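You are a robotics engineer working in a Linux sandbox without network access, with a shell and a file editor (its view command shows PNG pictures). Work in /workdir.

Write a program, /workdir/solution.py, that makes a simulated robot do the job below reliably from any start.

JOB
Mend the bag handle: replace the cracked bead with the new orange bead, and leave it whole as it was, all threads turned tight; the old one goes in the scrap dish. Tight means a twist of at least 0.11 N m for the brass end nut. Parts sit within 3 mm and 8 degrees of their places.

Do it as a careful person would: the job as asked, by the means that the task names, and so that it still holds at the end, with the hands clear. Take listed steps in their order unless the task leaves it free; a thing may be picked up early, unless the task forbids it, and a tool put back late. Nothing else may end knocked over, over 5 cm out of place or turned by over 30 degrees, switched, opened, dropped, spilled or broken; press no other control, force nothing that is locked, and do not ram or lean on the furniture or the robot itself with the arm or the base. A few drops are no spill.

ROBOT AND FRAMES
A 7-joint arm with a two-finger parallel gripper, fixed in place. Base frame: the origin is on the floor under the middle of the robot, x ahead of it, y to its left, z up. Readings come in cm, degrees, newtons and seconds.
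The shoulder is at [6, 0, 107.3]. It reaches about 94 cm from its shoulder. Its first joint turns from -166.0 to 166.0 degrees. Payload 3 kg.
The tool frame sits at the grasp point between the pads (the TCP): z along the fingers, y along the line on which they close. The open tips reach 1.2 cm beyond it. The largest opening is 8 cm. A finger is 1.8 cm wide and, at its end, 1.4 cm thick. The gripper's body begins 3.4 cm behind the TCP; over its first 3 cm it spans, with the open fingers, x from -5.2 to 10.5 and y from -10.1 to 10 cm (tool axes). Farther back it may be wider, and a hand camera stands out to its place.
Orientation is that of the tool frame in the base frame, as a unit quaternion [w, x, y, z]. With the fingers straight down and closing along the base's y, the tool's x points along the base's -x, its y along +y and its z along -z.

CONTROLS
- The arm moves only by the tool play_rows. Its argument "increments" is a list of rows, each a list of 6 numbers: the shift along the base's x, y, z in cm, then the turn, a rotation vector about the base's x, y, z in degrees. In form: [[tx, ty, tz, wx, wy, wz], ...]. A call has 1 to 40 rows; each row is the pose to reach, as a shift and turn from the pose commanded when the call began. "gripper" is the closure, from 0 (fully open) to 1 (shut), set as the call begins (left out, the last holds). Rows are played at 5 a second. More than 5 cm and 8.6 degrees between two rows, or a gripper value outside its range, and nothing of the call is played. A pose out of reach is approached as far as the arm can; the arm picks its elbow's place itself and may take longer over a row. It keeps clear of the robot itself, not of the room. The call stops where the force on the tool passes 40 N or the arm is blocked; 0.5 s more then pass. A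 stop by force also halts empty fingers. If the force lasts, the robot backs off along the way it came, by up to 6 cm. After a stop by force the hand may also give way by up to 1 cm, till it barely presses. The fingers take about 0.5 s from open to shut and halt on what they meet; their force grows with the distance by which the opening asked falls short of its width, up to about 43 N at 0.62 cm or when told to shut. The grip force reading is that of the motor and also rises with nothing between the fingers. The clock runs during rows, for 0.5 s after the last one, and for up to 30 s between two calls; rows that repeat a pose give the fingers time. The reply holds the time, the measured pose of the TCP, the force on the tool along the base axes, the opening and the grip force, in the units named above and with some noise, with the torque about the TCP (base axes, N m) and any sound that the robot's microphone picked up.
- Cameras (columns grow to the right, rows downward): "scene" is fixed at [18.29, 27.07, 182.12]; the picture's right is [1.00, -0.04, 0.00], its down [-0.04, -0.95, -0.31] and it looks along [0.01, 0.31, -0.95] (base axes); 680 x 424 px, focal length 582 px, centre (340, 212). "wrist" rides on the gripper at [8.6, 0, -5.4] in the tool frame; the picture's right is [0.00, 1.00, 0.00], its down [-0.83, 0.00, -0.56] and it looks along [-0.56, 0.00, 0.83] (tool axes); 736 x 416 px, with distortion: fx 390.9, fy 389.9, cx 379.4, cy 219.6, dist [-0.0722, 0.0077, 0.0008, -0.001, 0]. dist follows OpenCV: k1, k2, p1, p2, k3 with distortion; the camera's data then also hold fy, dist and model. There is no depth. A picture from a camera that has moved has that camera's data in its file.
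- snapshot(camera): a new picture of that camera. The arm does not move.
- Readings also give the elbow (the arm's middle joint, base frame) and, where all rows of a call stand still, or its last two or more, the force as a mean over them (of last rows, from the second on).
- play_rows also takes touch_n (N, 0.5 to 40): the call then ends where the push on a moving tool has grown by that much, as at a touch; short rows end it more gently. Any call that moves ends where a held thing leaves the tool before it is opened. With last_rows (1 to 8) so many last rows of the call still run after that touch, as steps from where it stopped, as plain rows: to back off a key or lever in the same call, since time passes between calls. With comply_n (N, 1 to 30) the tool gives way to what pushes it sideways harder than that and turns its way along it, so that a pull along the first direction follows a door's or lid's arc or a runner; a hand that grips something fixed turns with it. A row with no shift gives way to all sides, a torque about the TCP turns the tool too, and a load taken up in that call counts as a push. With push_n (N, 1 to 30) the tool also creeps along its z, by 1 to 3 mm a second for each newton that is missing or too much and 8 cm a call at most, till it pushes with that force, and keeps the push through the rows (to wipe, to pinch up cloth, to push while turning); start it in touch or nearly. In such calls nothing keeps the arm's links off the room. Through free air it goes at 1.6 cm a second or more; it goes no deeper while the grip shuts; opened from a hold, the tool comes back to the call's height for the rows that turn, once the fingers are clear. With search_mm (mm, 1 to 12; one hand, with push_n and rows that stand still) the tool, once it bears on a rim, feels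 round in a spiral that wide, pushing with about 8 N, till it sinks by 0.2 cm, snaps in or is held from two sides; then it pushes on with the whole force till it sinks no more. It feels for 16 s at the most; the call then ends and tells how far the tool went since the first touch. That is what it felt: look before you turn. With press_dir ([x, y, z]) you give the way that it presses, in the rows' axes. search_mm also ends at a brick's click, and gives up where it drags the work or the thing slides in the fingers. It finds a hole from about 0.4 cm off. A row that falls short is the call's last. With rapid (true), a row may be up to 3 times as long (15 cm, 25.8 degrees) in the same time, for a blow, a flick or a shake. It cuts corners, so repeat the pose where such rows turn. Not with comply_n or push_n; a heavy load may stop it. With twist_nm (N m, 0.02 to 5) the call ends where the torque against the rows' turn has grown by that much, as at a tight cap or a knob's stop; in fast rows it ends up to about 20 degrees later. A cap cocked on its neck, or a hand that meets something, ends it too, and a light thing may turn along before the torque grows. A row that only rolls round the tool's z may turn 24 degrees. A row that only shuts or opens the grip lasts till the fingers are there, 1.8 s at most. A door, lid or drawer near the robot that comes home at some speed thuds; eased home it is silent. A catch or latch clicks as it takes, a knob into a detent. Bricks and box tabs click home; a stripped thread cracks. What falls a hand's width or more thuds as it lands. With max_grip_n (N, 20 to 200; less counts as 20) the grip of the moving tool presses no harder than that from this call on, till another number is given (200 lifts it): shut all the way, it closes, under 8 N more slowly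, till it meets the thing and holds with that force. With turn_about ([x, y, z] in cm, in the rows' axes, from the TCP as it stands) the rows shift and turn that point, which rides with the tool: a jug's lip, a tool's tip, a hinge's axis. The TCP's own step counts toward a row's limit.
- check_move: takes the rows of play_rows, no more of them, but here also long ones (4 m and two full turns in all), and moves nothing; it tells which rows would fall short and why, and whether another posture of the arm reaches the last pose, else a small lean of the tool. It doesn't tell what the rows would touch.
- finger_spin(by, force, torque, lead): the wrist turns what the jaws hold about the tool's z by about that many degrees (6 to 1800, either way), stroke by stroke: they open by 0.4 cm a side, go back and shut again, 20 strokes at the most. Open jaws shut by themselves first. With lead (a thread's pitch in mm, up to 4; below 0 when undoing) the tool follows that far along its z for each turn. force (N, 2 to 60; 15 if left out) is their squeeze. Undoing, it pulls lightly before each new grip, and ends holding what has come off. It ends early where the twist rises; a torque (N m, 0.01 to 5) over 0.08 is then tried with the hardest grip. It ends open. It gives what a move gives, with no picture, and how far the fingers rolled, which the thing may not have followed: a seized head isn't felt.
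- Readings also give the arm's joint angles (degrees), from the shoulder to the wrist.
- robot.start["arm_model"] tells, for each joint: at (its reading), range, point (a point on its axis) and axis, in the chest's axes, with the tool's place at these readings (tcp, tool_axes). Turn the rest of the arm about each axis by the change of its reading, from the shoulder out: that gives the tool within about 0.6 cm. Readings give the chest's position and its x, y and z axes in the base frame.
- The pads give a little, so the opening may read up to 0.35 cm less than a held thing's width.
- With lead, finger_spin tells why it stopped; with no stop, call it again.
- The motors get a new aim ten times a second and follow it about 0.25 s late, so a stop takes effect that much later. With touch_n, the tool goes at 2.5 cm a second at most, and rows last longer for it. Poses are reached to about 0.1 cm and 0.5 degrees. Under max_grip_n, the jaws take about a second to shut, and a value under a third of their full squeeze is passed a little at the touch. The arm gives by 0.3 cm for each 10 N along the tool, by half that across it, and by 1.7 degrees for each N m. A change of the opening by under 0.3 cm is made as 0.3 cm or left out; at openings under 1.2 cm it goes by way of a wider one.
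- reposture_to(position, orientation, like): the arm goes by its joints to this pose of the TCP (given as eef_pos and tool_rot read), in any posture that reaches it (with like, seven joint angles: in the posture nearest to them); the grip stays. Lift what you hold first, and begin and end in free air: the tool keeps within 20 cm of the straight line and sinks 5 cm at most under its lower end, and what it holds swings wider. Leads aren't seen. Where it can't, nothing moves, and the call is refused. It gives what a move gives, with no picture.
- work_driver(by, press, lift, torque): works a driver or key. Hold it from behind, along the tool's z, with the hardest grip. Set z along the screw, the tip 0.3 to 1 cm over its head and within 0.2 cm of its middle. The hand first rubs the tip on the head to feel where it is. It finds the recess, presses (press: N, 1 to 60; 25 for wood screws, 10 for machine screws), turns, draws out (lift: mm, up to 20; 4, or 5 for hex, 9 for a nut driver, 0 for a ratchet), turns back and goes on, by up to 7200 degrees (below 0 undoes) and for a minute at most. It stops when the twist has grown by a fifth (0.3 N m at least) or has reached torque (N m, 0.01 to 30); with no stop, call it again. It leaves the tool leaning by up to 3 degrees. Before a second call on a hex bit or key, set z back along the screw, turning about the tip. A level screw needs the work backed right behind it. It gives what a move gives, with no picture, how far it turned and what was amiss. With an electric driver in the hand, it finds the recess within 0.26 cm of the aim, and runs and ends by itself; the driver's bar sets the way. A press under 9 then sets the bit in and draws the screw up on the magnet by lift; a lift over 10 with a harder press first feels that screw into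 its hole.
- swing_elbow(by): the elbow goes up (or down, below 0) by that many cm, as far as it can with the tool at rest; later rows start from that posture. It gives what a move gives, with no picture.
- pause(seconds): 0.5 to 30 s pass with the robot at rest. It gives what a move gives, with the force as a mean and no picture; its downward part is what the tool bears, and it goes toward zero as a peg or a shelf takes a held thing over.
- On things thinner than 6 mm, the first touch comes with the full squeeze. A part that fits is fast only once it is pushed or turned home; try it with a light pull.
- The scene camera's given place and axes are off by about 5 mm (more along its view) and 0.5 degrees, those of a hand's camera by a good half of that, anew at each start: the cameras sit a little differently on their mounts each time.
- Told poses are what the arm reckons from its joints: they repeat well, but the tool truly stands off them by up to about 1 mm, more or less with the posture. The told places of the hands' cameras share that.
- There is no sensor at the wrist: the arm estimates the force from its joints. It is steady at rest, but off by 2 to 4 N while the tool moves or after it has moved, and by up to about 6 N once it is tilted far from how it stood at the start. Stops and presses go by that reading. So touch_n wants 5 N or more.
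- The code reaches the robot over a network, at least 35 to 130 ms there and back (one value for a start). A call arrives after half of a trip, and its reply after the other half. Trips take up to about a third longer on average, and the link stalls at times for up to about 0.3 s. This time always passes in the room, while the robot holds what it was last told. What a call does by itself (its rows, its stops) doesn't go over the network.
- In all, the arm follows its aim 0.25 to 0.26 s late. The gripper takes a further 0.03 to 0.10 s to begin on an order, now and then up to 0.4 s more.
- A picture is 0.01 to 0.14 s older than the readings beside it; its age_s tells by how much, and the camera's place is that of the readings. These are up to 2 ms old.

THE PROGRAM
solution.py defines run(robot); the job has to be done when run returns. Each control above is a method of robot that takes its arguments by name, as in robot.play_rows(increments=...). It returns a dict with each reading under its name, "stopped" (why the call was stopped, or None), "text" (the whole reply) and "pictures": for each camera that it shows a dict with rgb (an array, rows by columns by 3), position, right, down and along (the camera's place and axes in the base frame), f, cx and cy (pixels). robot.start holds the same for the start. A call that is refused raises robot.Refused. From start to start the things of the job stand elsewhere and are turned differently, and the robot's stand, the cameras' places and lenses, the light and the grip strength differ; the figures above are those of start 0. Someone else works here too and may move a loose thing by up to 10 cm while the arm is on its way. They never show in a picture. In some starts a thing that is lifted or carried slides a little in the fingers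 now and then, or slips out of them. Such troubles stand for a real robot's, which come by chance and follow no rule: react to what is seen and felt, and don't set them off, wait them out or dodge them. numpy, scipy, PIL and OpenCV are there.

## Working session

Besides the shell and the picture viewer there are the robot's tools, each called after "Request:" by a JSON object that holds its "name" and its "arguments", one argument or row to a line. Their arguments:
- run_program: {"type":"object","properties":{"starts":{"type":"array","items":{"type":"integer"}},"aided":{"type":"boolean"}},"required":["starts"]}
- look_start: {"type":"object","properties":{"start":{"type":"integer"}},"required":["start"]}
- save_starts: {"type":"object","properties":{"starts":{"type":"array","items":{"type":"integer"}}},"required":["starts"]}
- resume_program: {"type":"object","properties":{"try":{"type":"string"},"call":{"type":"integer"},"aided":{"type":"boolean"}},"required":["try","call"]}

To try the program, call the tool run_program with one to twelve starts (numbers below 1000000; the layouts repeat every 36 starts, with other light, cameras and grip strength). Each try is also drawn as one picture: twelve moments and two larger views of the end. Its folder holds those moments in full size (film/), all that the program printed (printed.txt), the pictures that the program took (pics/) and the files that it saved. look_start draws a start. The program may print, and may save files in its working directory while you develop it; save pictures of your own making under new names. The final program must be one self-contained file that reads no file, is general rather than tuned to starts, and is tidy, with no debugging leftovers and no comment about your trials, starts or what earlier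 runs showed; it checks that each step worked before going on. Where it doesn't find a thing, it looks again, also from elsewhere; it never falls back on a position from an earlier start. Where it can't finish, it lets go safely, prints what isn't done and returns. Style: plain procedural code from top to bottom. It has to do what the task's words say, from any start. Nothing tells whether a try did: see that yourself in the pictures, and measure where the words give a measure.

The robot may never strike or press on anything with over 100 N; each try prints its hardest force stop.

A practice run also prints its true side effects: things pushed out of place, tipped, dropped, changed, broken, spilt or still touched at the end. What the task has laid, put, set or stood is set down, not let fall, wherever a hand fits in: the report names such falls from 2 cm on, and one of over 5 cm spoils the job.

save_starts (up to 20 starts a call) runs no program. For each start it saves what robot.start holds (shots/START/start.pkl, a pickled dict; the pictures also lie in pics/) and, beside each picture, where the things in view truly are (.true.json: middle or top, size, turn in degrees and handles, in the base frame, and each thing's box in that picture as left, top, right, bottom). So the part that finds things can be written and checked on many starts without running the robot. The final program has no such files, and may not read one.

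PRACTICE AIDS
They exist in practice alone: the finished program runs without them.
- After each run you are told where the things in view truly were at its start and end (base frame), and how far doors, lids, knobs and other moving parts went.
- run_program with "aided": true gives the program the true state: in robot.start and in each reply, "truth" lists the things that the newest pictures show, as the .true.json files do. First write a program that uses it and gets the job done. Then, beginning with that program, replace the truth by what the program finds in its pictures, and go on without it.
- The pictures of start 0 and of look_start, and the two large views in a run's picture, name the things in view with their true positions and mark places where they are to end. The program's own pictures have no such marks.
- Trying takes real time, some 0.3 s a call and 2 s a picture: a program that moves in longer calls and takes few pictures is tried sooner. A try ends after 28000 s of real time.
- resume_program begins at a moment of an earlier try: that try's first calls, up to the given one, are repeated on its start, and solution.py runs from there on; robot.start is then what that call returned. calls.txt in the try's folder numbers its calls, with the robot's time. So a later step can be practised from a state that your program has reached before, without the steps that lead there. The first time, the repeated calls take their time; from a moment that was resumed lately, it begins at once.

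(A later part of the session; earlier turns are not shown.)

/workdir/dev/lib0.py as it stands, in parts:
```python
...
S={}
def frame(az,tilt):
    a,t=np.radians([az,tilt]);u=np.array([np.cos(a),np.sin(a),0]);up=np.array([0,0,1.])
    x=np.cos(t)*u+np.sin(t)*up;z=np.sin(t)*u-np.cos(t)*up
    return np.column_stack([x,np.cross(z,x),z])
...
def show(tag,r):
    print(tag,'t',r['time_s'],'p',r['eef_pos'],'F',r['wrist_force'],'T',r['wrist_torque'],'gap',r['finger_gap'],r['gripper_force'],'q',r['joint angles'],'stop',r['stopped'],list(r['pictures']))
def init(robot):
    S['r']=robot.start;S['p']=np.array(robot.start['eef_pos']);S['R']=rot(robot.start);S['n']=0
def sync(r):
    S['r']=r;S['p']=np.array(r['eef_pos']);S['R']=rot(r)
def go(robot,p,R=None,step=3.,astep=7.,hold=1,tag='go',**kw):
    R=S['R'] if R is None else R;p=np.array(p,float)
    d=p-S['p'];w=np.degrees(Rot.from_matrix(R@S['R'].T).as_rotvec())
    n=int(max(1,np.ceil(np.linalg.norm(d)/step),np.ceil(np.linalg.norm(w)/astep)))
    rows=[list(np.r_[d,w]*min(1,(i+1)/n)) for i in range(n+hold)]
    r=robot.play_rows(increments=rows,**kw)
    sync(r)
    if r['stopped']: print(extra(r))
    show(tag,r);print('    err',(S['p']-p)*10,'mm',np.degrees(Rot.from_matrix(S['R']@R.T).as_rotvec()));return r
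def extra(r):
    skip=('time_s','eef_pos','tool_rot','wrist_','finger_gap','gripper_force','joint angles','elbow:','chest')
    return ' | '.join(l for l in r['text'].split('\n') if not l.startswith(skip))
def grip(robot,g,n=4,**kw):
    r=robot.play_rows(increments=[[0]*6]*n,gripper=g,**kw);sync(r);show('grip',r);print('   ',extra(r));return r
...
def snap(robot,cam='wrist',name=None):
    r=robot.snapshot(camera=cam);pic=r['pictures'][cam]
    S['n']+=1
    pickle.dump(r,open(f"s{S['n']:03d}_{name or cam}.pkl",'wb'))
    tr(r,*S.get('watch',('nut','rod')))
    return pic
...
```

View /workdir/tmp/m.png

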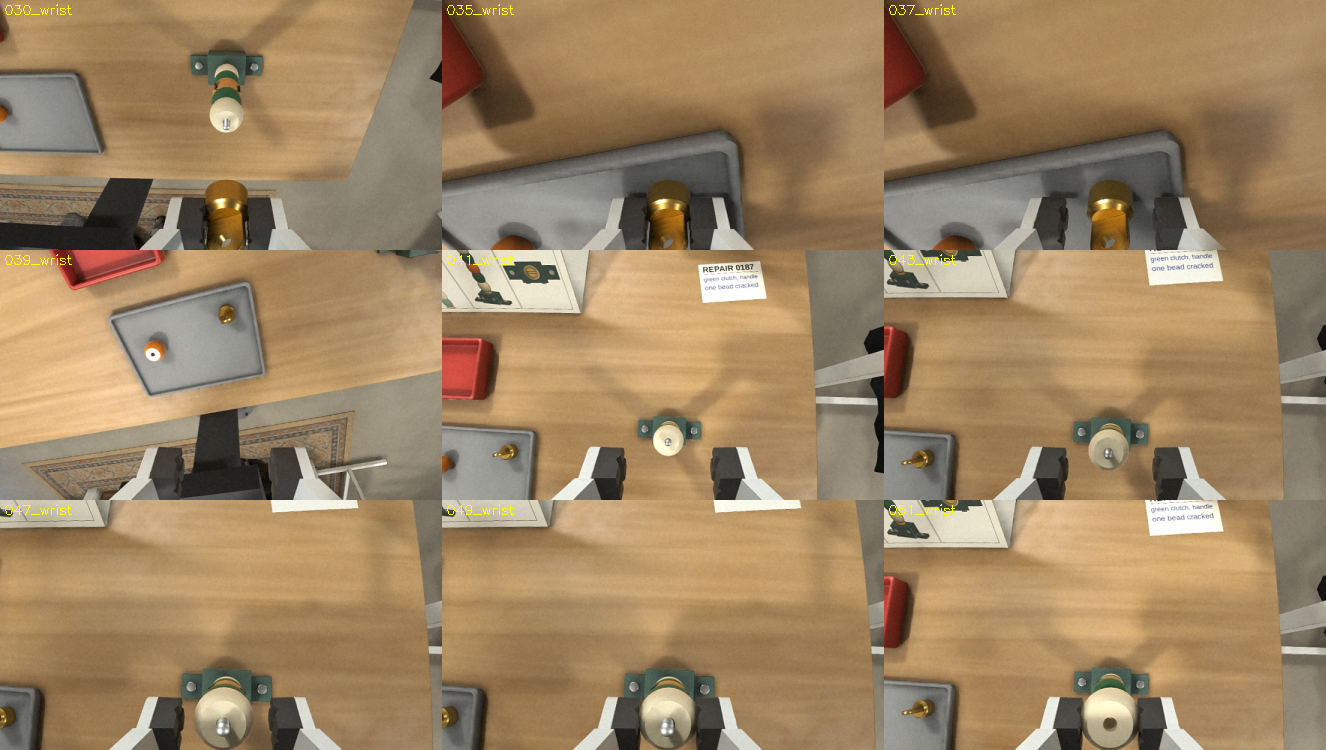

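```bash
cd /workdir
python3 - <<'E'
s=open('dev/lib0.py').read()
s=s.replace("    rows=[list(np.r_[d,w]","    n=min(n,38)\n    rows=[list(np.r_[d,w]")
open('dev/lib0.py','w').write(s)
E
cat > dev/t4.py <<'E'
def radial(P): return np.degrees(np.arctan2(P[1],P[0]-6))
def run(robot):
    init(robot);S['watch']=('nut',)
    H=np.array([40.5,65,0]);az=62
    r=robot.swing_elbow(by=20);sync(r);show('elbow',r);print(extra(r))
    P=np.array([18,61,0]);R=frame(radial(P)-90,0)
    go(robot,P+[0,0,97],R);go(robot,P+[0,0,77],R);go(robot,P+[0,0,75],R,step=0.3,touch_n=5)
    grip(robot,0.5);go(robot,P+[0,0,97],R)
    G=np.array([-0.3,0,0.6]);RH=frame(az-50,45)
    for name,h,P in (('cream',87.1,[18,54,0]),('green',84.9,[13,57.5,0]),('cracked',82.7,[7.5,72.5,0])):
        S['watch']=(name,);P=np.array(P);R=RH
        go(robot,H+[0,0,97]-R@G,R)
        go(robot,H+[0,0,92]-R@G,R);snap(robot)
        go(robot,H+[0,0,h]-R@G,R,step=1,touch_n=8);snap(robot)
        grip(robot,1,n=8,max_grip_n=25);snap(robot)
        go(robot,S['p']+[0,0,92-h],step=0.6,touch_n=12);snap(robot)
        R=frame(radial(P)-50,45) if name!='cracked' else frame(90,25)
        go(robot,P+[0,0,92]-R@G,R)
        go(robot,P+[0,0,77.5]-R@G,R,touch_n=10);go(robot,P+[0,0,75]-R@G,R,step=0.2,touch_n=5);snap(robot)
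        grip(robot,0.5);go(robot,P+[0,0,82]-R@G,R);snap(robot);go(robot,P+[0,0,97]-R@G,R)
    R=RH
    go(robot,H+[0,0,97]-R@G,R);go(robot,H+[0,0,92]-R@G,R);snap(robot)
    go(robot,H+[0,0,88]-R@G,R);snap(robot)
    go(robot,H+[0,0,97]-R@G,R)
    S['watch']=('orange',)
    P=np.array([8,58.5,0]);R=frame(radial(P)-50,45)
    go(robot,P+[0,0,92]-R@G,R);snap(robot);go(robot,P+[0,0,80]-R@G,R);snap(robot);go(robot,P+[0,0,75.6]-R@G,R,step=1,touch_n=6);snap(robot)
    grip(robot,1,n=8,max_grip_n=25);snap(robot)
    go(robot,P+[0,0,92]-R@G,R);snap(robot);R=RH
    go(robot,H+[0,0,92]-R@G,R);snap(robot)
    go(robot,H+[0,0,90.7]-R@G,R);snap(robot)
E
cat dev/lib0.py dev/t4.py > solution.py
```

```text
(no output)
```

Request:
{"name": "resume_program", "arguments": {
  "try": "runs/006_start0",
  "call": 20,
  "aided": true
}}

```text
start 0: the program ran to its end; ended at 325 s after 77 calls; force stops 0; side effects: handle bead is still touched; picture: runs/008_start0/film.png
truly, at the start (base frame, cm): cream bead middle [40.5, 65.0, 78.3], turned 0.0 degrees; green bead middle [40.5, 65.0, 80.5], turned 0.0 degrees; orange bead middle [8.0, 58.5, 75.6], turned 0.0 degrees; green bead middle [40.5, 65.0, 84.9], turned 0.0 degrees; cream bead middle [40.5, 65.0, 87.1], turned 0.0 degrees; brass end nut middle [40.5, 65.0, 89.8], turned 0.0 degrees; cracked bead middle [40.5, 65.0, 82.7], turned 0.0 degrees; scrap dish top [7.5, 72.5, 74.5], turned 0.0 degrees
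truly, at the end (base frame, cm): cream bead middle [40.5, 65.0, 78.3], turned 0.0 degrees; green bead middle [40.5, 65.0, 80.5], turned 0.0 degrees; orange bead middle [40.6, 65.0, 90.7], turned -13.0 degrees; green bead middle [13.1, 57.5, 75.6], turned 21.0 degrees; cream bead middle [18.3, 53.5, 75.6], turned 3.0 degrees; handle rod middle [40.5, 65.0, 81.7], turned 0.0 degrees; brass end nut middle [18.4, 60.5, 76.1], turned -79.0 degrees; cracked bead middle [7.6, 71.9, 75.6], turned 77.0 degrees; scrap dish top [7.5, 72.5, 74.5], turned 0.0 degrees; repair slip middle [49.5, 88.0, 74.0], turned 7.0 degrees; bead tray middle [13.0, 56.8, 74.5], turned -1.0 degrees; scrap dish middle [7.5, 72.5, 75.3], turned 0.0 degrees; clutch bag middle [46.4, 100.6, 81.6], turned -12.0 degrees; bag handle leaflet middle [5.6, 91.5, 87.3], turned 0.0 degrees
err [ 0.77  0.24 -0.36] mm [0.24 0.2  0.29]
go t 304.6 p [40.25, 65.05, 92.59] F [0.3, -1.1, -1.8] T [0.26, -0.17, 0.01] gap 3.98 0.0 q [70.1, 34.9, -4.2, 97.3, -63.5, 37.7, -75.7] stop None []
    err [-0.43  0.94 -0.46] mm [-0.2   0.16 -0.14]
   TRUTH []
go t 305.9 p [40.29, 64.91, 88.62] F [0.4, -1.9, -1.7] T [0.27, -0.14, 0.08] gap 3.98 0.0 q [70.7, 38.9, -5.5, 96.6, -67.2, 35.2, -70.8] stop None []
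    err [-0.03 -0.46 -0.16] mm [ 0.06 -0.18  0.2 ]
   TRUTH []
go t 307.6 p [40.21, 64.93, 97.72] F [0.1, -2.7, -0.6] T [0.28, -0.1, -0.05] gap 3.98 0.0 q [68.9, 30.0, -2.3, 98.1, -61.0, 40.4, -80.0] stop None []
    err [-0.83 -0.26  0.84] mm [ 0.09 -0.18 -0.16]
go t 310.8 p [7.86, 58.34, 92.66] F [0.4, -1.7, -0.9] T [0.37, 0.04, 0.03] gap 3.98 0.0 q [86.9, 14.0, 6.4, 128.5, -80.4, 37.1, -57.7] stop None []
    err [ 0.27 -0.29  0.24] mm [-0.04  0.1   0.09]
   TRUTH [('orange bead', [8.3, 58.1, 75.6], 0.0, 0)]
go t 312.8 p [7.85, 58.4, 80.64] F [0.3, -1.5, -0.1] T [0.15, 0.05, 0.04] gap 3.98 0.1 q [89.6, 30.2, 3.4, 122.7, -95.0, 36.6, -40.2] stop None []
    err [0.17 0.31 0.04] mm [-0.04  0.1   0.09]
   TRUTH [('orange bead', [8.3, 58.1, 75.6], 0.0, 0)]
go t 315.4 p [7.86, 58.37, 76.29] F [0.0, -2.0, -0.5] T [0.23, -0.01, 0.2] gap 3.98 0.0 q [89.9, 36.6, 3.2, 119.5, -99.3, 37.1, -35.0] stop None []
    err [0.27 0.01 0.54] mm [-0.08  0.2   0.11]
   TRUTH [('orange bead', [8.3, 58.1, 75.6], 0.0, 0)]
grip t 318.4 p [7.85, 58.38, 76.19] F [-0.2, -1.7, -0.5] T [0.22, -0.01, 0.16] gap 2.4 25.5 q [89.9, 36.7, 3.2, 119.4, -99.4, 37.1, -34.9] stop None []
    mean force: [-0.25, -1.79, -0.55] | joints allow a turn about the tool's z of: [150.0, -170.0]
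   TRUTH [('orange bead', [8.0, 58.5, 75.6], 2.0, 0)]
go t 320.5 p [7.82, 58.37, 92.67] F [-0.7, -2.0, -0.9] T [0.23, -0.04, -0.14] gap 2.4 24.7 q [86.4, 14.1, 7.3, 128.3, -80.3, 38.2, -57.5] stop None []
    err [-0.13  0.01  0.34] mm [-0.01 -0.38 -0.21]
   TRUTH [('orange bead', [7.9, 58.4, 92.1], 2.0, 0)]
go t 323.8 p [40.32, 64.93, 92.7] F [-0.7, -2.1, -1.6] T [0.19, -0.16, -0.07] gap 2.28 25.3 q [68.6, 34.6, -2.7, 97.6, -65.3, 37.6, -74.7] stop None []
    err [ 0.27 -0.26  0.64] mm [0.14 0.09 0.24]
   TRUTH [('orange bead', [40.7, 65.0, 92.1], -12.0, 4)]
go t 324.9 p [40.26, 64.94, 91.3] F [0.5, -1.1, -2.3] T [0.24, -0.02, -0.05] gap 2.28 25.3 q [68.9, 36.1, -2.9, 97.2, -66.0, 37.4, -73.0] stop None []
    err [-0.33 -0.16 -0.36] mm [ 0.22 -0.01 -0.23]
   TRUTH [('orange bead', [40.6, 65.0, 90.7], -13.0, 4)]
```

```bash
cd /workdir; grep -v -E "err |mean force" runs/008_start0/printed.txt | sed -e 's/ T \[[^]]*\]//' -e 's/stop None \[\]//' -e 's/q \[.*\] /  /' | cut -c1-140 | sed -n 1,75p | grep -v "^joints"; ls runs/008_start0/pics/*wrist.png | tail -26 | xargs -n1 basename | tr '\n' ' '
```

```text
elbow t 192.6 p [40.39, 65.05, 97.03] F [-1.4, -1.1, -0.9] gap 1.87 20.6   
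out of reach, approached as far as the arm can: row 1
go t 196.4 p [18.0, 60.95, 97.02] F [-0.3, -0.8, 0.1] gap 1.87 21.0   
go t 198.6 p [18.0, 61.01, 76.94] F [-1.2, -1.3, -1.1] gap 1.87 21.2   
go t 200.1 p [18.03, 61.01, 76.34] F [-0.8, -1.1, 0.4] gap 1.87 21.4   stop stopped in row 4: the force on the tool changed by as much as wa
grip t 201.7 p [18.03, 61.01, 76.35] F [-0.8, -1.0, 0.7] gap 3.96 0.0   
go t 203.9 p [18.0, 61.02, 96.98] F [-1.6, -1.7, -0.6] gap 3.96 0.0   
go t 206.3 p [40.25, 64.92, 97.72] F [0.5, -1.9, -1.7] gap 3.96 0.1   
go t 207.5 p [40.27, 65.01, 92.6] F [1.3, -1.4, -1.5] gap 3.96 0.0   
   TRUTH [('cream bead', [40.5, 65.0, 78.3], 0.0, 0), ('cream bead', [40.5, 65.0, 87.1], 1.0, 0)]
go t 210.4 p [40.32, 64.93, 87.73] F [-1.3, -2.6, -1.2] gap 3.96 0.1   
   TRUTH [('cream bead', [40.5, 65.0, 78.3], 0.0, 0), ('cream bead', [40.5, 65.0, 87.1], 1.0, 0)]
grip t 213.4 p [40.32, 64.96, 87.73] F [-0.8, -2.7, -1.8] gap 2.38 24.8   
   TRUTH [('cream bead', [40.5, 65.0, 78.3], 0.0, 0), ('cream bead', [40.5, 65.0, 87.1], 0.0, 0)]
go t 216.3 p [40.34, 64.98, 92.64] F [-0.2, -2.0, -1.6] gap 2.38 24.6   
   TRUTH [('cream bead', [40.5, 65.0, 78.3], 0.0, 0), ('cream bead', [40.5, 65.0, 92.0], 0.0, 0)]
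go t 219.1 p [17.8, 53.85, 92.69] F [0.7, -1.6, -1.8] gap 2.28 24.9   
go t 225.7 p [17.79, 53.96, 78.07] F [-0.7, -1.9, -1.3] gap 2.28 24.9   
go t 228.5 p [17.79, 53.92, 76.39] F [-1.0, -1.6, -0.2] gap 2.28 24.9   stop stopped in row 11: the force on the tool changed by as much as 
   TRUTH [('cream bead', [40.5, 65.0, 78.3], 0.0, 0), ('cream bead', [18.1, 54.1, 75.7], 3.0, 5)]
grip t 230.2 p [17.79, 53.92, 76.39] F [-1.1, -1.7, -0.5] gap 3.98 0.0   
go t 231.7 p [17.86, 53.81, 82.64] F [0.7, -1.7, -1.2] gap 3.98 0.1   
   TRUTH [('cream bead', [40.5, 65.0, 78.3], 0.0, 0), ('cream bead', [18.3, 53.5, 75.6], 3.0, 0)]
go t 233.6 p [17.82, 53.95, 97.62] F [-0.7, -1.5, -1.1] gap 3.98 0.1   
go t 236.2 p [40.28, 64.9, 97.58] F [1.0, -1.5, -1.2] gap 3.98 0.0   
go t 237.4 p [40.29, 65.02, 92.72] F [0.7, -2.3, -2.4] gap 3.98 0.1   
   TRUTH [('green bead', [40.5, 65.0, 80.5], 0.0, 0), ('green bead', [40.5, 65.0, 84.9], 1.0, 0)]
go t 241.2 p [40.29, 64.99, 85.47] F [-0.4, -2.2, -0.9] gap 3.98 0.0   
   TRUTH [('green bead', [40.5, 65.0, 80.5], 0.0, 0), ('green bead', [40.5, 65.0, 84.9], 1.0, 0)]
grip t 244.1 p [40.29, 64.99, 85.48] F [-0.2, -2.2, -1.0] gap 2.4 25.0   
   TRUTH [('green bead', [40.5, 65.0, 80.5], 0.0, 0), ('green bead', [40.5, 65.0, 84.9], 0.0, 0)]
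go t 247.9 p [40.23, 65.0, 92.67] F [0.1, -1.0, -1.8] gap 2.4 24.2   
   TRUTH [('green bead', [40.5, 65.0, 80.5], 0.0, 0), ('green bead', [40.5, 65.0, 92.1], 0.0, 0)]
go t 250.8 p [12.81, 57.38, 92.55] F [-0.1, -1.5, -2.1] gap 2.4 24.3   
go t 257.4 p [12.85, 57.36, 78.14] F [0.7, -2.0, 0.4] gap 2.4 24.7   
go t 260.7 p [12.87, 57.4, 76.16] F [-0.8, -1.7, -2.1] gap 2.4 24.9   stop stopped in row 14: the force on the tool changed by as much as wa
   TRUTH [('green bead', [13.1, 57.5, 75.6], 21.0, 0)]
grip t 262.4 p [12.88, 57.4, 76.16] F [-0.7, -1.8, -2.4] gap 3.98 0.1   
go t 263.8 p [12.8, 57.38, 82.64] F [0.8, -1.6, -2.3] gap 3.98 0.1   
   TRUTH [('green bead', [13.1, 57.5, 75.6], 21.0, 0)]
go t 265.7 p [12.85, 57.41, 97.59] F [-0.3, -2.3, -1.6] gap 3.98 0.0   
go t 268.6 p [40.3, 64.95, 97.67] F [-0.4, -1.7, -1.5] gap 3.98 0.0   
go t 269.8 p [40.27, 64.97, 92.67] F [-0.2, -1.8, -1.1] gap 3.98 0.1   
   TRUTH [('cracked bead', [40.5, 65.0, 82.7], 0.0, 0)]
go t 274.4 p [40.31, 64.96, 83.32] F [0.1, -2.9, -0.5] gap 3.98 0.1   
   TRUTH [('cracked bead', [40.5, 65.0, 82.7], 0.0, 0)]
grip t 277.3 p [40.32, 64.99, 83.35] F [1.2, -2.6, -2.1] gap 2.38 24.0   
   TRUTH [('cracked bead', [40.5, 65.0, 82.7], 0.0, 0)]
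go t 282.0 p [40.31, 64.95, 92.63] F [0.2, -1.7, -3.0] gap 2.38 23.9   
   TRUTH [('cracked bead', [40.5, 64.9, 92.0], 0.0, 0)]
go t 285.3 p [7.44, 72.54, 92.7] F [-0.8, -0.7, 0.1] gap 2.38 23.8   
go t 291.9 p [7.52, 72.48, 78.08] F [-0.8, -1.0, 0.5] gap 2.38 24.0   
go t 294.9 p [7.5, 72.55, 76.45] F [-1.8, -1.6, 1.9] gap 2.38 23.8   stop stopped in row 12: the force on the tool changed by as much as was
   TRUTH [('cracked bead', [7.6, 72.4, 75.8], 77.0, 20)]
grip t 296.6 p [7.5, 72.55, 76.45] F [-1.6, -1.0, 0.9] gap 3.98 0.0   
go t 298.0 p [7.5, 72.43, 82.63] F [0.2, -2.0, 0.9] gap 3.98 0.1   
   TRUTH [('cracked bead', [7.6, 71.9, 75.6], 77.0, 0)]
go t 300.1 p [7.51, 72.53, 97.72] F [-1.2, -1.1, -0.3] gap 3.98 0.0   
go t 303.4 p [40.37, 64.98, 97.6] F [-0.3, -1.1, -2.1] gap 3.98 0.0   
go t 304.6 p [40.25, 65.05, 92.59] F [0.3, -1.1, -1.8] gap 3.98 0.0   
   TRUTH []
go t 305.9 p [40.29, 64.91, 88.62] F [0.4, -1.9, -1.7] gap 3.98 0.0   
   TRUTH []
go t 307.6 p [40.21, 64.93, 97.72] F [0.1, -2.7, -0.6] gap 3.98 0.0   
go t 310.8 p [7.86, 58.34, 92.66] F [0.4, -1.7, -0.9] gap 3.98 0.0   
   TRUTH [('orange bead', [8.3, 58.1, 75.6], 0.0, 0)]
go t 312.8 p [7.85, 58.4, 80.64] F [0.3, -1.5, -0.1] gap 3.98 0.1   
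   TRUTH [('orange bead', [8.3, 58.1, 75.6], 0.0, 0)]
go t 315.4 p [7.86, 58.37, 76.29] F [0.0, -2.0, -0.5] gap 3.98 0.0   
   TRUTH [('orange bead', [8.3, 58.1, 75.6], 0.0, 0)]
grip t 318.4 p [7.85, 58.38, 76.19] F [-0.2, -1.7, -0.5] gap 2.4 25.5   
042_wrist.png 045_wrist.png 047_wrist.png 052_wrist.png 055_wrist.png 059_wrist.png 062_wrist.png 064_wrist.png 066_wrist.png 071_wrist.png 074_wrist.png 078_wrist.png 081_wrist.png 083_wrist.png 085_wrist.png 090_wrist.png 093_wrist.png 097_wrist.png 099_wrist.png 103_wrist.png 105_wrist.png 107_wrist.png 109_wrist.png 111_wrist.png 114_wrist.png 116_wrist.png 
```

```bash
cd /workdir; cat > tmp/crops.py <<'E'
import sys,cv2,numpy as np
# crops.py RUN cols k x y w h names...
run,cols,k,x,y,w,h=sys.argv[1],int(sys.argv[2]),float(sys.argv[3]),*map(int,sys.argv[4:8])
L=[]
for n in sys.argv[8:]:
    im=cv2.imread(f'runs/{run}/pics/{int(n):03d}_wrist.png')[y:y+h,x:x+w]
    im=cv2.resize(im,None,fx=k,fy=k,interpolation=cv2.INTER_CUBIC);cv2.putText(im,n,(4,14),0,0.5,(0,255,255),1);L.append(im)
while len(L)%cols:L.append(np.zeros_like(L[0]))
cv2.imwrite('tmp/c.png',np.vstack([np.hstack(L[i:i+cols]) for i in range(0,len(L),cols)]))
E
python3 tmp/crops.py 008_start0 4 2 290 276 180 140 47 52 64 66 83 85 97 99 109 111 114 116
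```

```text
(no output)
```

View /workdir/tmp/c.png

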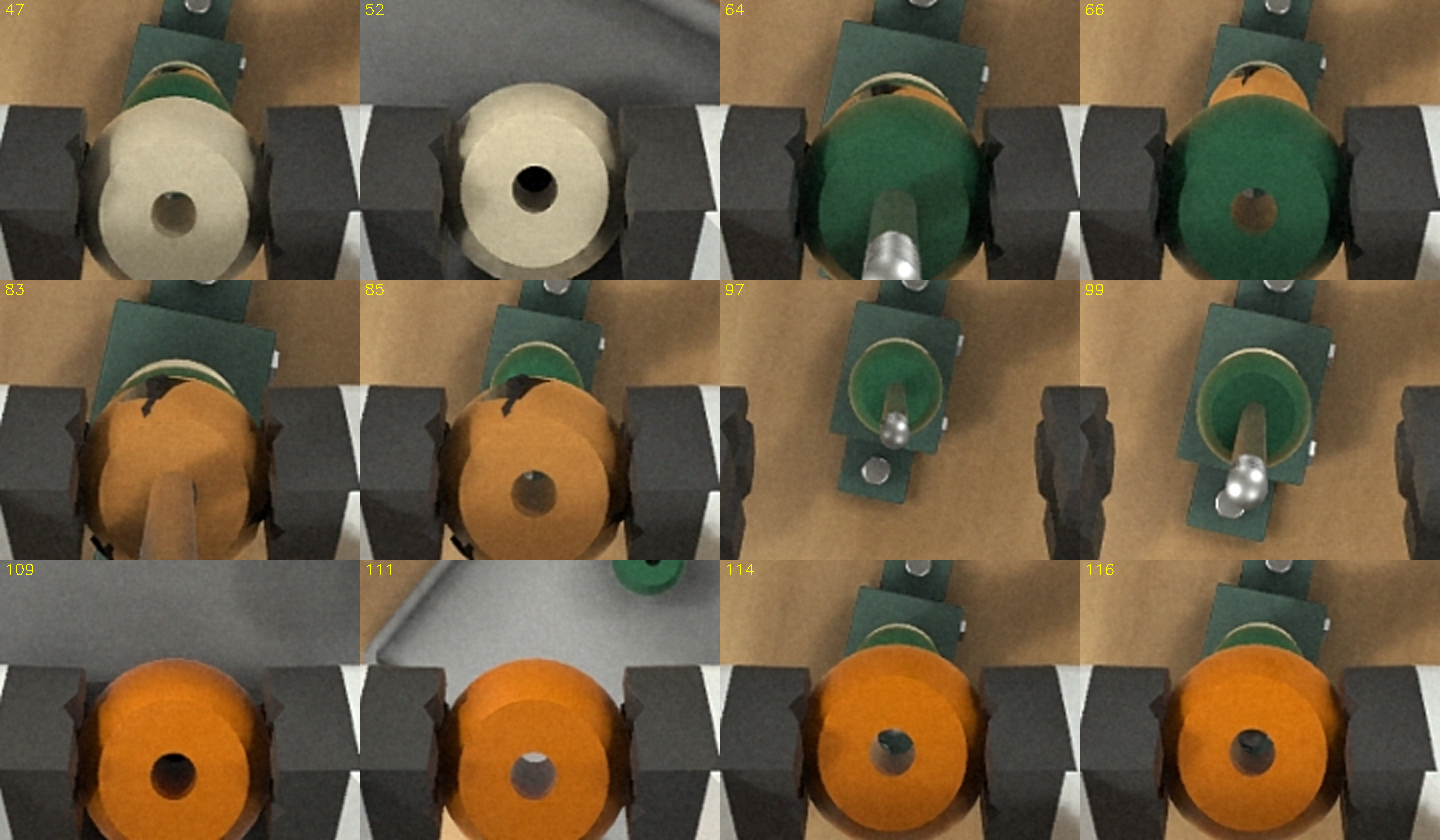

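```bash
cd /workdir
cat > dev/t5.py <<'E'
def run(robot):
    init(robot);S['watch']=('orange',)
    R=frame(12,45);p0=np.array([40.2,64.95,91.3])
    for dx,dy in ((0,0),(0.1,0),(-0.1,0),(0,0.1),(0,-0.1),(0.2,0),(-0.2,0),(0,0.2),(0,-0.2),(0.3,0),(0,0.3)):
        print('OFFSET',dx,dy)
        p=p0+[dx,dy,0]
        go(robot,p,R,step=0.6);
        go(robot,p-[0,0,3],R,step=0.2,touch_n=5);snap(robot)
        go(robot,S['p']*[1,1,0]+[0,0,91.3],R,step=0.6)
E
cat dev/lib0.py dev/t5.py > solution.py; tail -2 runs/008_start0/calls.txt
```

```text
96 324.9 s play_rows
97 325.0 s snapshot
```

Request:
{"name": "resume_program", "arguments": {
  "try": "runs/008_start0",
  "call": 96,
  "aided": true
}}

```text
start 0: the program ran to its end; ended at 376 s after 44 calls; force stops 0; side effects: none; picture: runs/009_start0/film.png
truly, at the start (base frame, cm): cream bead middle [40.5, 65.0, 78.3], turned 0.0 degrees; green bead middle [40.5, 65.0, 80.5], turned 0.0 degrees; orange bead middle [8.0, 58.5, 75.6], turned 0.0 degrees; green bead middle [40.5, 65.0, 84.9], turned 0.0 degrees; cream bead middle [40.5, 65.0, 87.1], turned 0.0 degrees; brass end nut middle [40.5, 65.0, 89.8], turned 0.0 degrees; cracked bead middle [40.5, 65.0, 82.7], turned 0.0 degrees; scrap dish top [7.5, 72.5, 74.5], turned 0.0 degrees
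truly, at the end (base frame, cm): cream bead middle [40.5, 65.0, 78.3], turned 0.0 degrees; green bead middle [40.5, 65.0, 80.5], turned 0.0 degrees; orange bead middle [8.4, 57.7, 75.6], turned -1.0 degrees; green bead middle [13.1, 57.5, 75.6], turned 21.0 degrees; brass end nut middle [18.5, 60.2, 76.1], turned -80.0 degrees; cracked bead middle [40.5, 65.0, 82.7], turned -165.0 degrees; scrap dish top [7.5, 72.5, 74.5], turned 0.0 degrees; repair slip middle [49.5, 88.0, 74.0], turned 7.0 degrees; bead tray middle [13.0, 56.5, 74.5], turned -1.0 degrees; scrap dish middle [7.5, 72.5, 75.3], turned 0.0 degrees; clutch bag middle [46.4, 100.6, 81.6], turned -12.0 degrees; bag handle leaflet middle [5.6, 91.5, 87.3], turned 0.0 degrees
-73.2] stop stopped in row 8: the force on the tool changed by as much as was asked; the commanded pose now lies on the row's line, as far along as the tool got []
    err [-0.4  0.  21.9] mm [-0.06  0.21 -0.21]
   TRUTH [('orange bead', [8.4, 57.7, 75.6], -1.0, 0)]
go t 367.1 p [40.22, 64.71, 91.21] F [1.1, -1.5, -1.6] T [0.14, -0.08, 0.06] gap 0.0 22.5 q [71.8, 35.9, -6.5, 98.1, -64.7, 35.6, -73.7] stop None []
    err [ 0.6 -0.4 -0.9] mm [-0.02 -0.19  0.41]
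OFFSET 0.3 0
go t 368.1 p [40.47, 64.99, 91.33] F [-0.5, -2.0, -1.1] T [0.13, -0.16, 0.21] gap 0.0 22.6 q [71.6, 36.3, -6.3, 97.1, -64.0, 36.3, -74.2] stop None []
    err [-0.3  0.4  0.3] mm [-0.02 -0.19 -0.21]
joints allow a turn about the tool's z of: [260.0, -140.0] | stopped in row 9: the force on the tool changed by as much as was asked; the commanded pose now lies on the row's line, as far along as the tool got
go t 370.5 p [40.59, 65.0, 90.18] F [1.4, -1.6, -0.7] T [0.14, -0.09, 0.28] gap 0.0 22.4 q [71.6, 37.7, -6.6, 96.6, -64.8, 35.7, -73.0] stop stopped in row 9: the force on the tool changed by as much as was asked; the commanded pose now lies on the row's line, as far along as the tool got []
    err [ 0.9  0.5 18.8] mm [-0.02 -0.19 -0.21]
   TRUTH [('orange bead', [8.4, 57.7, 75.6], -1.0, 0)]
go t 371.8 p [40.43, 64.97, 91.28] F [-1.6, -2.7, -0.1] T [0.3, -0.06, -0.07] gap 0.0 21.8 q [71.2, 36.3, -5.9, 97.1, -63.7, 36.2, -74.5] stop None []
    err [-1.6 -0.3 -0.2] mm [-0.07  0.32 -0.21]
OFFSET 0 0.3
go t 372.8 p [40.28, 65.21, 91.28] F [-1.0, -2.3, -1.5] T [0.4, -0.12, 0.03] gap 0.0 22.2 q [71.5, 36.5, -6.1, 96.9, -64.3, 36.2, -74.2] stop None []
    err [ 0.8 -0.4 -0.2] mm [ 0.02 -0.18  0.3 ]
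joints allow a turn about the tool's z of: [260.0, -130.0] | stopped in row 7: the force on the tool changed by as much as was asked; the commanded pose now lies on the row's line, as far along as the tool got
go t 374.8 p [40.25, 65.22, 90.45] F [0.0, 0.1, -0.8] T [0.19, -0.06, -0.09] gap 0.0 22.0 q [71.6, 37.4, -6.2, 96.6, -64.9, 35.8, -73.3] stop stopped in row 7: the force on the tool changed by as much as was asked; the commanded pose now lies on the row's line, as far along as the tool got []
    err [ 0.5 -0.3 21.5] mm [-0.01 -0.34  0.41]
   TRUTH [('orange bead', [8.4, 57.7, 75.6], -1.0, 0)]
go t 376.1 p [40.22, 65.24, 91.25] F [-1.4, -0.8, -1.3] T [0.19, -0.12, -0.23] gap 0.0 22.6 q [71.2, 36.6, -5.6, 96.7, -63.6, 36.6, -74.5] stop None []
    err [-0.3  0.2 -0.5] mm [-0.07  0.32 -0.21]
```

View /workdir/runs/009_start0/film.png

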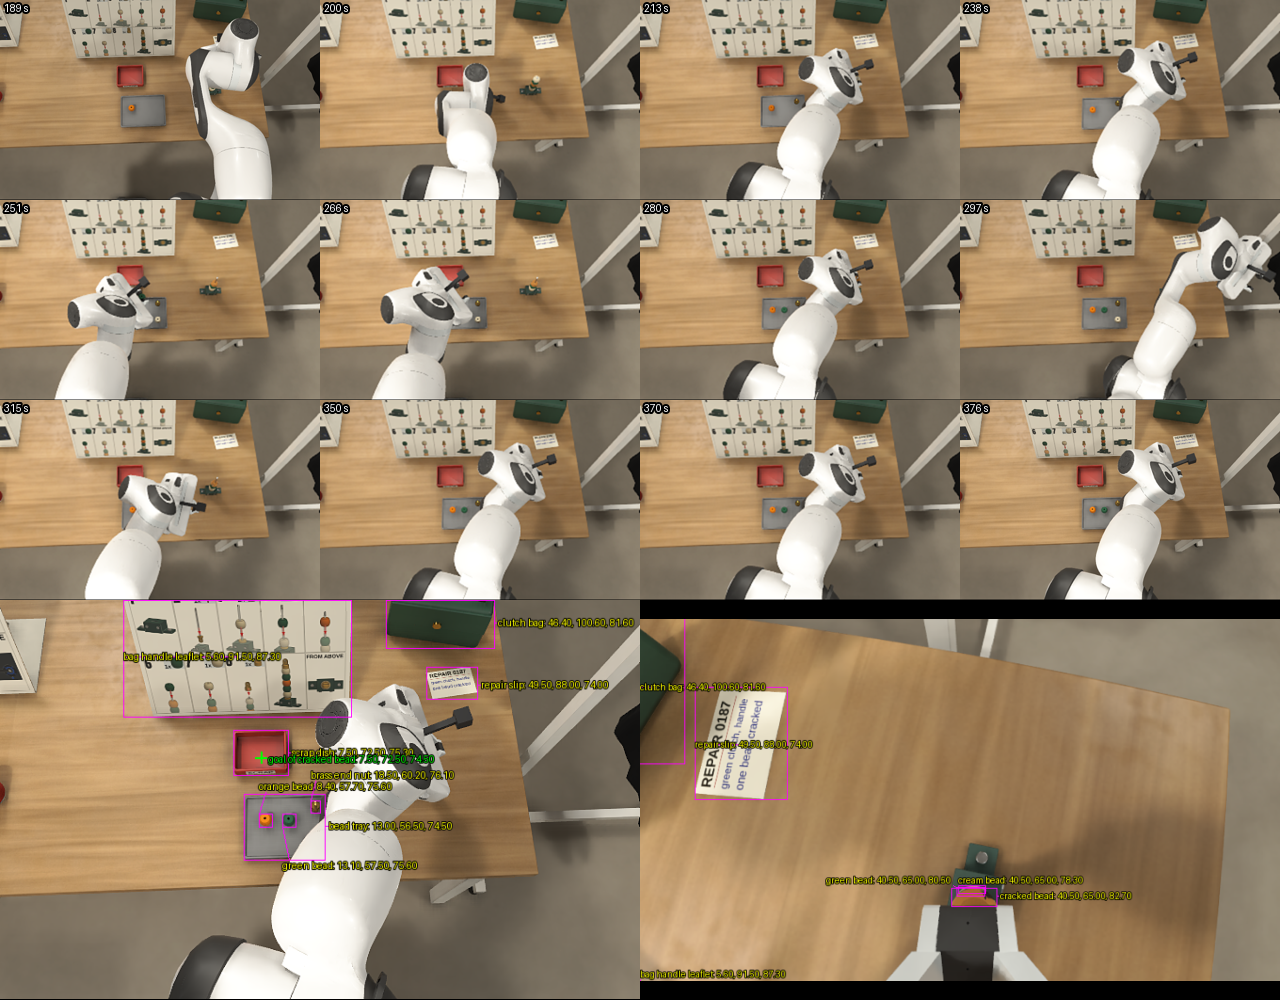

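```bash
cd /workdir; diff <(head -96 runs/008_start0/calls.txt) <(head -96 runs/009_start0/calls.txt) | head -20; head -4 runs/009_start0/printed.txt | cut -c1-200; ls runs/009_start0/pics | head -50 | tr '\n' ' '; ls runs/009_start0/film
```

```text
38,54c38,54
< 38 228.5 s play_rows
< 39 228.6 s snapshot
< 40 230.2 s play_rows
< 41 231.7 s play_rows
< 42 231.8 s snapshot
< 43 233.6 s play_rows
< 44 236.2 s play_rows
< 45 237.4 s play_rows
< 46 237.5 s snapshot
< 47 241.2 s play_rows
< 48 241.3 s snapshot
< 49 244.1 s play_rows
< 50 244.2 s snapshot
< 51 247.9 s play_rows
< 52 248.0 s snapshot
< 53 250.8 s play_rows
< 54 257.4 s play_rows
---
> 38 228.7 s play_rows
OFFSET 0 0
go t 328.1 p [40.2, 64.99, 91.21] F [0.7, -1.7, 0.3] T [0.32, 0.1, 0.07] gap 0.0 22.5 q [73.2, 36.5, -7.9, 97.2, -63.0, 36.1, -74.3] stop None []
    err [ 0.   0.4 -0.9] mm [-0.22 -0.32 -0.3 ]
joints allow a turn about the tool's z of: [260.0, -130.0] | stopped in row 7: the force on the tool changed by as much as was asked; the commanded pose now lies on the row's line, as far along as the
119_wrist.json 119_wrist.png 124_wrist.json 124_wrist.png 128_wrist.json 128_wrist.png 132_wrist.json 132_wrist.png 136_wrist.json 136_wrist.png 141_wrist.json 141_wrist.png 145_wrist.json 145_wrist.png 149_wrist.json 149_wrist.png 153_wrist.json 153_wrist.png 158_wrist.json 158_wrist.png 162_wrist.json 162_wrist.png 00_189s.png
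01_200s.png
02_213s.png
03_238s.png
04_251s.png
05_266s.png
06_280s.png
07_297s.png
08_315s.png
09_350s.png
10_370s.png
11_376s.png
```

Request:
{"name": "save_starts", "arguments": {
  "starts": [36,37,38,39,40,41,42,43,44,45,46,47,48,49,50,51,52,53,54,55]
}}

```text
shots/36: start.pkl, pics/000_scene.true.json, pics/000_wrist.true.json
shots/37: start.pkl, pics/000_scene.true.json, pics/000_wrist.true.json
shots/38: start.pkl, pics/000_scene.true.json, pics/000_wrist.true.json
shots/39: start.pkl, pics/000_scene.true.json, pics/000_wrist.true.json
shots/40: start.pkl, pics/000_scene.true.json, pics/000_wrist.true.json
shots/41: start.pkl, pics/000_scene.true.json, pics/000_wrist.true.json
shots/42: start.pkl, pics/000_scene.true.json, pics/000_wrist.true.json
shots/43: start.pkl, pics/000_scene.true.json, pics/000_wrist.true.json
shots/44: start.pkl, pics/000_scene.true.json, pics/000_wrist.true.json
shots/45: start.pkl, pics/000_scene.true.json, pics/000_wrist.true.json
shots/46: start.pkl, pics/000_scene.true.json, pics/000_wrist.true.json
shots/47: start.pkl, pics/000_scene.true.json, pics/000_wrist.true.json
shots/48: start.pkl, pics/000_scene.true.json, pics/000_wrist.true.json
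shots/49: start.pkl, pics/000_scene.true.json, pics/000_wrist.true.json
shots/50: start.pkl, pics/000_scene.true.json, pics/000_wrist.true.json
shots/51: start.pkl, pics/000_scene.true.json, pics/000_wrist.true.json
shots/52: start.pkl, pics/000_scene.true.json, pics/000_wrist.true.json
shots/53: start.pkl, pics/000_scene.true.json, pics/000_wrist.true.json
shots/54: start.pkl, pics/000_scene.true.json, pics/000_wrist.true.json
shots/55: start.pkl, pics/000_scene.true.json, pics/000_wrist.true.json
```

Request:
{"name": "save_starts", "arguments": {
  "starts": [56,57,58,59,60,61,62,63,64,65,66,67,68,69,70,71,72,73,74,75]
}}

```text
shots/56: start.pkl, pics/000_scene.true.json, pics/000_wrist.true.json
shots/57: start.pkl, pics/000_scene.true.json, pics/000_wrist.true.json
shots/58: start.pkl, pics/000_scene.true.json, pics/000_wrist.true.json
shots/59: start.pkl, pics/000_scene.true.json, pics/000_wrist.true.json
shots/60: start.pkl, pics/000_scene.true.json, pics/000_wrist.true.json
shots/61: start.pkl, pics/000_scene.true.json, pics/000_wrist.true.json
shots/62: start.pkl, pics/000_scene.true.json, pics/000_wrist.true.json
shots/63: start.pkl, pics/000_scene.true.json, pics/000_wrist.true.json
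shots/64: start.pkl, pics/000_scene.true.json, pics/000_wrist.true.json
shots/65: start.pkl, pics/000_scene.true.json, pics/000_wrist.true.json
shots/66: start.pkl, pics/000_scene.true.json, pics/000_wrist.true.json
shots/67: start.pkl, pics/000_scene.true.json, pics/000_wrist.true.json
shots/68: start.pkl, pics/000_scene.true.json, pics/000_wrist.true.json
shots/69: start.pkl, pics/000_scene.true.json, pics/000_wrist.true.json
shots/70: start.pkl, pics/000_scene.true.json, pics/000_wrist.true.json
shots/71: start.pkl, pics/000_scene.true.json, pics/000_wrist.true.json
shots/72: start.pkl, pics/000_scene.true.json, pics/000_wrist.true.json
shots/73: start.pkl, pics/000_scene.true.json, pics/000_wrist.true.json
shots/74: start.pkl, pics/000_scene.true.json, pics/000_wrist.true.json
shots/75: start.pkl, pics/000_scene.true.json, pics/000_wrist.true.json
```

Request:
{"name": "save_starts", "arguments": {
  "starts": [76,77,78,79,80,81,82,83,84,85,86,87,88,89,90,91,92,93,94,95]
}}

```text
shots/76: start.pkl, pics/000_scene.true.json, pics/000_wrist.true.json
shots/77: start.pkl, pics/000_scene.true.json, pics/000_wrist.true.json
shots/78: start.pkl, pics/000_scene.true.json, pics/000_wrist.true.json
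shots/79: start.pkl, pics/000_scene.true.json, pics/000_wrist.true.json
shots/80: start.pkl, pics/000_scene.true.json, pics/000_wrist.true.json
shots/81: start.pkl, pics/000_scene.true.json, pics/000_wrist.true.json
shots/82: start.pkl, pics/000_scene.true.json, pics/000_wrist.true.json
shots/83: start.pkl, pics/000_scene.true.json, pics/000_wrist.true.json
shots/84: start.pkl, pics/000_scene.true.json, pics/000_wrist.true.json
shots/85: start.pkl, pics/000_scene.true.json, pics/000_wrist.true.json
shots/86: start.pkl, pics/000_scene.true.json, pics/000_wrist.true.json
shots/87: start.pkl, pics/000_scene.true.json, pics/000_wrist.true.json
shots/88: start.pkl, pics/000_scene.true.json, pics/000_wrist.true.json
shots/89: start.pkl, pics/000_scene.true.json, pics/000_wrist.true.json
shots/90: start.pkl, pics/000_scene.true.json, pics/000_wrist.true.json
shots/91: start.pkl, pics/000_scene.true.json, pics/000_wrist.true.json
shots/92: start.pkl, pics/000_scene.true.json, pics/000_wrist.true.json
shots/93: start.pkl, pics/000_scene.true.json, pics/000_wrist.true.json
shots/94: start.pkl, pics/000_scene.true.json, pics/000_wrist.true.json
shots/95: start.pkl, pics/000_scene.true.json, pics/000_wrist.true.json
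```

Request:
{"name": "save_starts", "arguments": {
  "starts": [96,97,98,99,100,101,102,103,104,105,106,107]
}}

```text
shots/96: start.pkl, pics/000_scene.true.json, pics/000_wrist.true.json
shots/97: start.pkl, pics/000_scene.true.json, pics/000_wrist.true.json
shots/98: start.pkl, pics/000_scene.true.json, pics/000_wrist.true.json
shots/99: start.pkl, pics/000_scene.true.json, pics/000_wrist.true.json
shots/100: start.pkl, pics/000_scene.true.json, pics/000_wrist.true.json
shots/101: start.pkl, pics/000_scene.true.json, pics/000_wrist.true.json
shots/102: start.pkl, pics/000_scene.true.json, pics/000_wrist.true.json
shots/103: start.pkl, pics/000_scene.true.json, pics/000_wrist.true.json
shots/104: start.pkl, pics/000_scene.true.json, pics/000_wrist.true.json
shots/105: start.pkl, pics/000_scene.true.json, pics/000_wrist.true.json
shots/106: start.pkl, pics/000_scene.true.json, pics/000_wrist.true.json
shots/107: start.pkl, pics/000_scene.true.json, pics/000_wrist.true.json
```

```bash
cd /workdir; cat > tmp/col.py <<'E'
import json,pickle,numpy as np,cv2
np.set_printoptions(precision=2,suppress=True,linewidth=200)
def proj(p,P):
    d=np.atleast_2d(P)-p['position'];z=d@p['along']
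    return np.c_[p['cx']+p['f']*(d@p['right'])/z,p['cy']+p['f']*(d@p['down'])/z]
out={}
for s in range(108):
    d=pickle.load(open(f'shots/{s}/start.pkl','rb'));p=d['pictures']['scene']
    T={t['name']:t for t in json.load(open(f'shots/{s}/pics/000_scene.true.json'))['things']}
    if s>=36:
        T0={t['name']:t for t in json.load(open(f'shots/{s%36}/pics/000_scene.true.json'))['things']}
        for k in ('brass end nut','scrap dish','orange bead'):
            if k in T and k in T0 and np.abs(np.array(T[k].get('centre',T[k].get('top')))-T0[k].get('centre',T0[k].get('top')))[:2].max()>.2: print('differs',s,k)
    if s%36 in (3,4,9,13,21,31,25): continue
    H=np.array(T['brass end nut']['centre']);y=np.radians(T['brass end nut']['yaw']);ex=np.array([np.cos(y),np.sin(y),0]);ey=np.array([-ex[1],ex[0],0]);H[2]=74
    im=p['rgb'].astype(float)
    def col(P,r=1):
        u,v=np.round(proj(p,P)[0]).astype(int);return np.median(im[v-r:v+r+1,u-r:u+r+1].reshape(-1,3),0)
    wood=np.median([col(H+ex*a+ey*b,4) for a,b in ((8,0),(8,8),(5,-8),(-2,-8),(0,14),(-42,0))],0)
    o=np.array(T['orange bead']['centre']);D=np.array(T['scrap dish'].get('centre',T['scrap dish'].get('top')))
    bx=T['orange bead']['box'];oc=im[bx[1]:bx[3],bx[0]:bx[2]].reshape(-1,3);oc=np.median(oc[np.argsort(oc[:,2]/oc[:,0])[:len(oc)//2]],0)
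    f=lambda c:np.r_[np.log((c[0]+8)/(c[1]+8)),np.log((c[1]+8)/(c[2]+8)),np.log(c.mean()+8)]
    out.setdefault('wood',[]).append(f(wood))
    for k,c in dict(orange=oc,dish=col(D,4),tray=col(H-26*ex-7.5*ey,4),floor=col(H-ey*22-ex*8,4)).items(): out.setdefault(k,[]).append(f(c)-f(wood))
for k,v in out.items(): print(k,'\n',np.percentile(v,[0,5,50,95,100],axis=0).T)
E
python3 tmp/col.py
```

```text
Traceback (most recent call last):
  File "/workdir/tmp/col.py", line 20, in <module>
    o=np.array(T['orange bead']['centre']);D=np.array(T['scrap dish'].get('centre',T['scrap dish'].get('top')))
               ~^^^^^^^^^^^^^^^
KeyError: 'orange bead'
```

```bash
cd /workdir; sed -i 's/    if s%36 in (3,4,9,13,21,31,25): continue/    if s%36 in (3,4,9,13,21,31,25) or "orange bead" not in T or "scrap dish" not in T or "brass end nut" not in T: print("skip",s,end=" ");continue/' tmp/col.py; python3 tmp/col.py 2>&1 | grep -v Warn; python3 - <<'E'
import pickle
for s in (0,36,72,5,41,77):
    d=pickle.load(open(f'/workdir/shots/{s}/start.pkl','rb'));print(s,d['eef_pos'],d['pictures']['scene']['position'],d['pictures']['wrist']['position']-d['eef_pos'],d['pictures']['wrist']['f'],d['pictures']['wrist']['cy'])
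E
```

```text
skip 3 skip 4 skip 9 skip 13 skip 21 skip 25 skip 31 skip 39 skip 40 skip 45 skip 49 skip 50 skip 53 skip 57 skip 61 skip 67 skip 75 skip 76 skip 81 skip 85 skip 93 skip 97 skip 103 wood 
 [[0.1  0.19 0.26 0.31 0.34]
 [0.15 0.3  0.39 0.44 0.5 ]
 [4.67 4.78 4.99 5.18 5.35]]
orange 
 [[ 0.14  0.18  0.3   0.37  0.41]
 [ 0.25  0.45  0.76  0.94  1.14]
 [-0.48 -0.3  -0.05  0.1   0.19]]
dish 
 [[-0.21  0.33  0.67  0.75  0.76]
 [-0.29 -0.28 -0.23 -0.18 -0.05]
 [-0.9  -0.42 -0.26 -0.    0.35]]
tray 
 [[-0.26 -0.23 -0.21 -0.18 -0.09]
 [-0.39 -0.37 -0.34 -0.29 -0.13]
 [-0.27 -0.21 -0.    0.18  0.43]]
floor 
 [[-0.24 -0.22 -0.14 -0.11 -0.  ]
 [-0.41 -0.32 -0.24 -0.19  0.01]
 [-0.96 -0.58 -0.18  0.31  0.63]]
0 [48.11, 21.97, 111.88] [ 18.29  27.07 182.12] [-8.7   0.04  5.5 ] 390.9 219.6
36 [-2.53, 48.46, 106.49] [  1.3   39.49 177.28] [-8.5   0.01  5.46] 390.9 219.6
72 [30.22, 37.95, 112.59] [-69.51   7.53 161.23] [-8.52  0.05  5.47] 390.9 219.6
5 [20.95, 47.26, 108.07] [-41.26  29.15 138.09] [-8.59 -0.12  5.49] 390.9 219.6
41 [-6.06, 44.59, 108.04] [  4.57  30.07 174.83] [-8.64 -0.08  5.48] 390.9 219.6
77 [42.48, 36.12, 108.28] [ 34.38  36.9  176.93] [-8.71 -0.06  5.46] 390.9 219.6
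```

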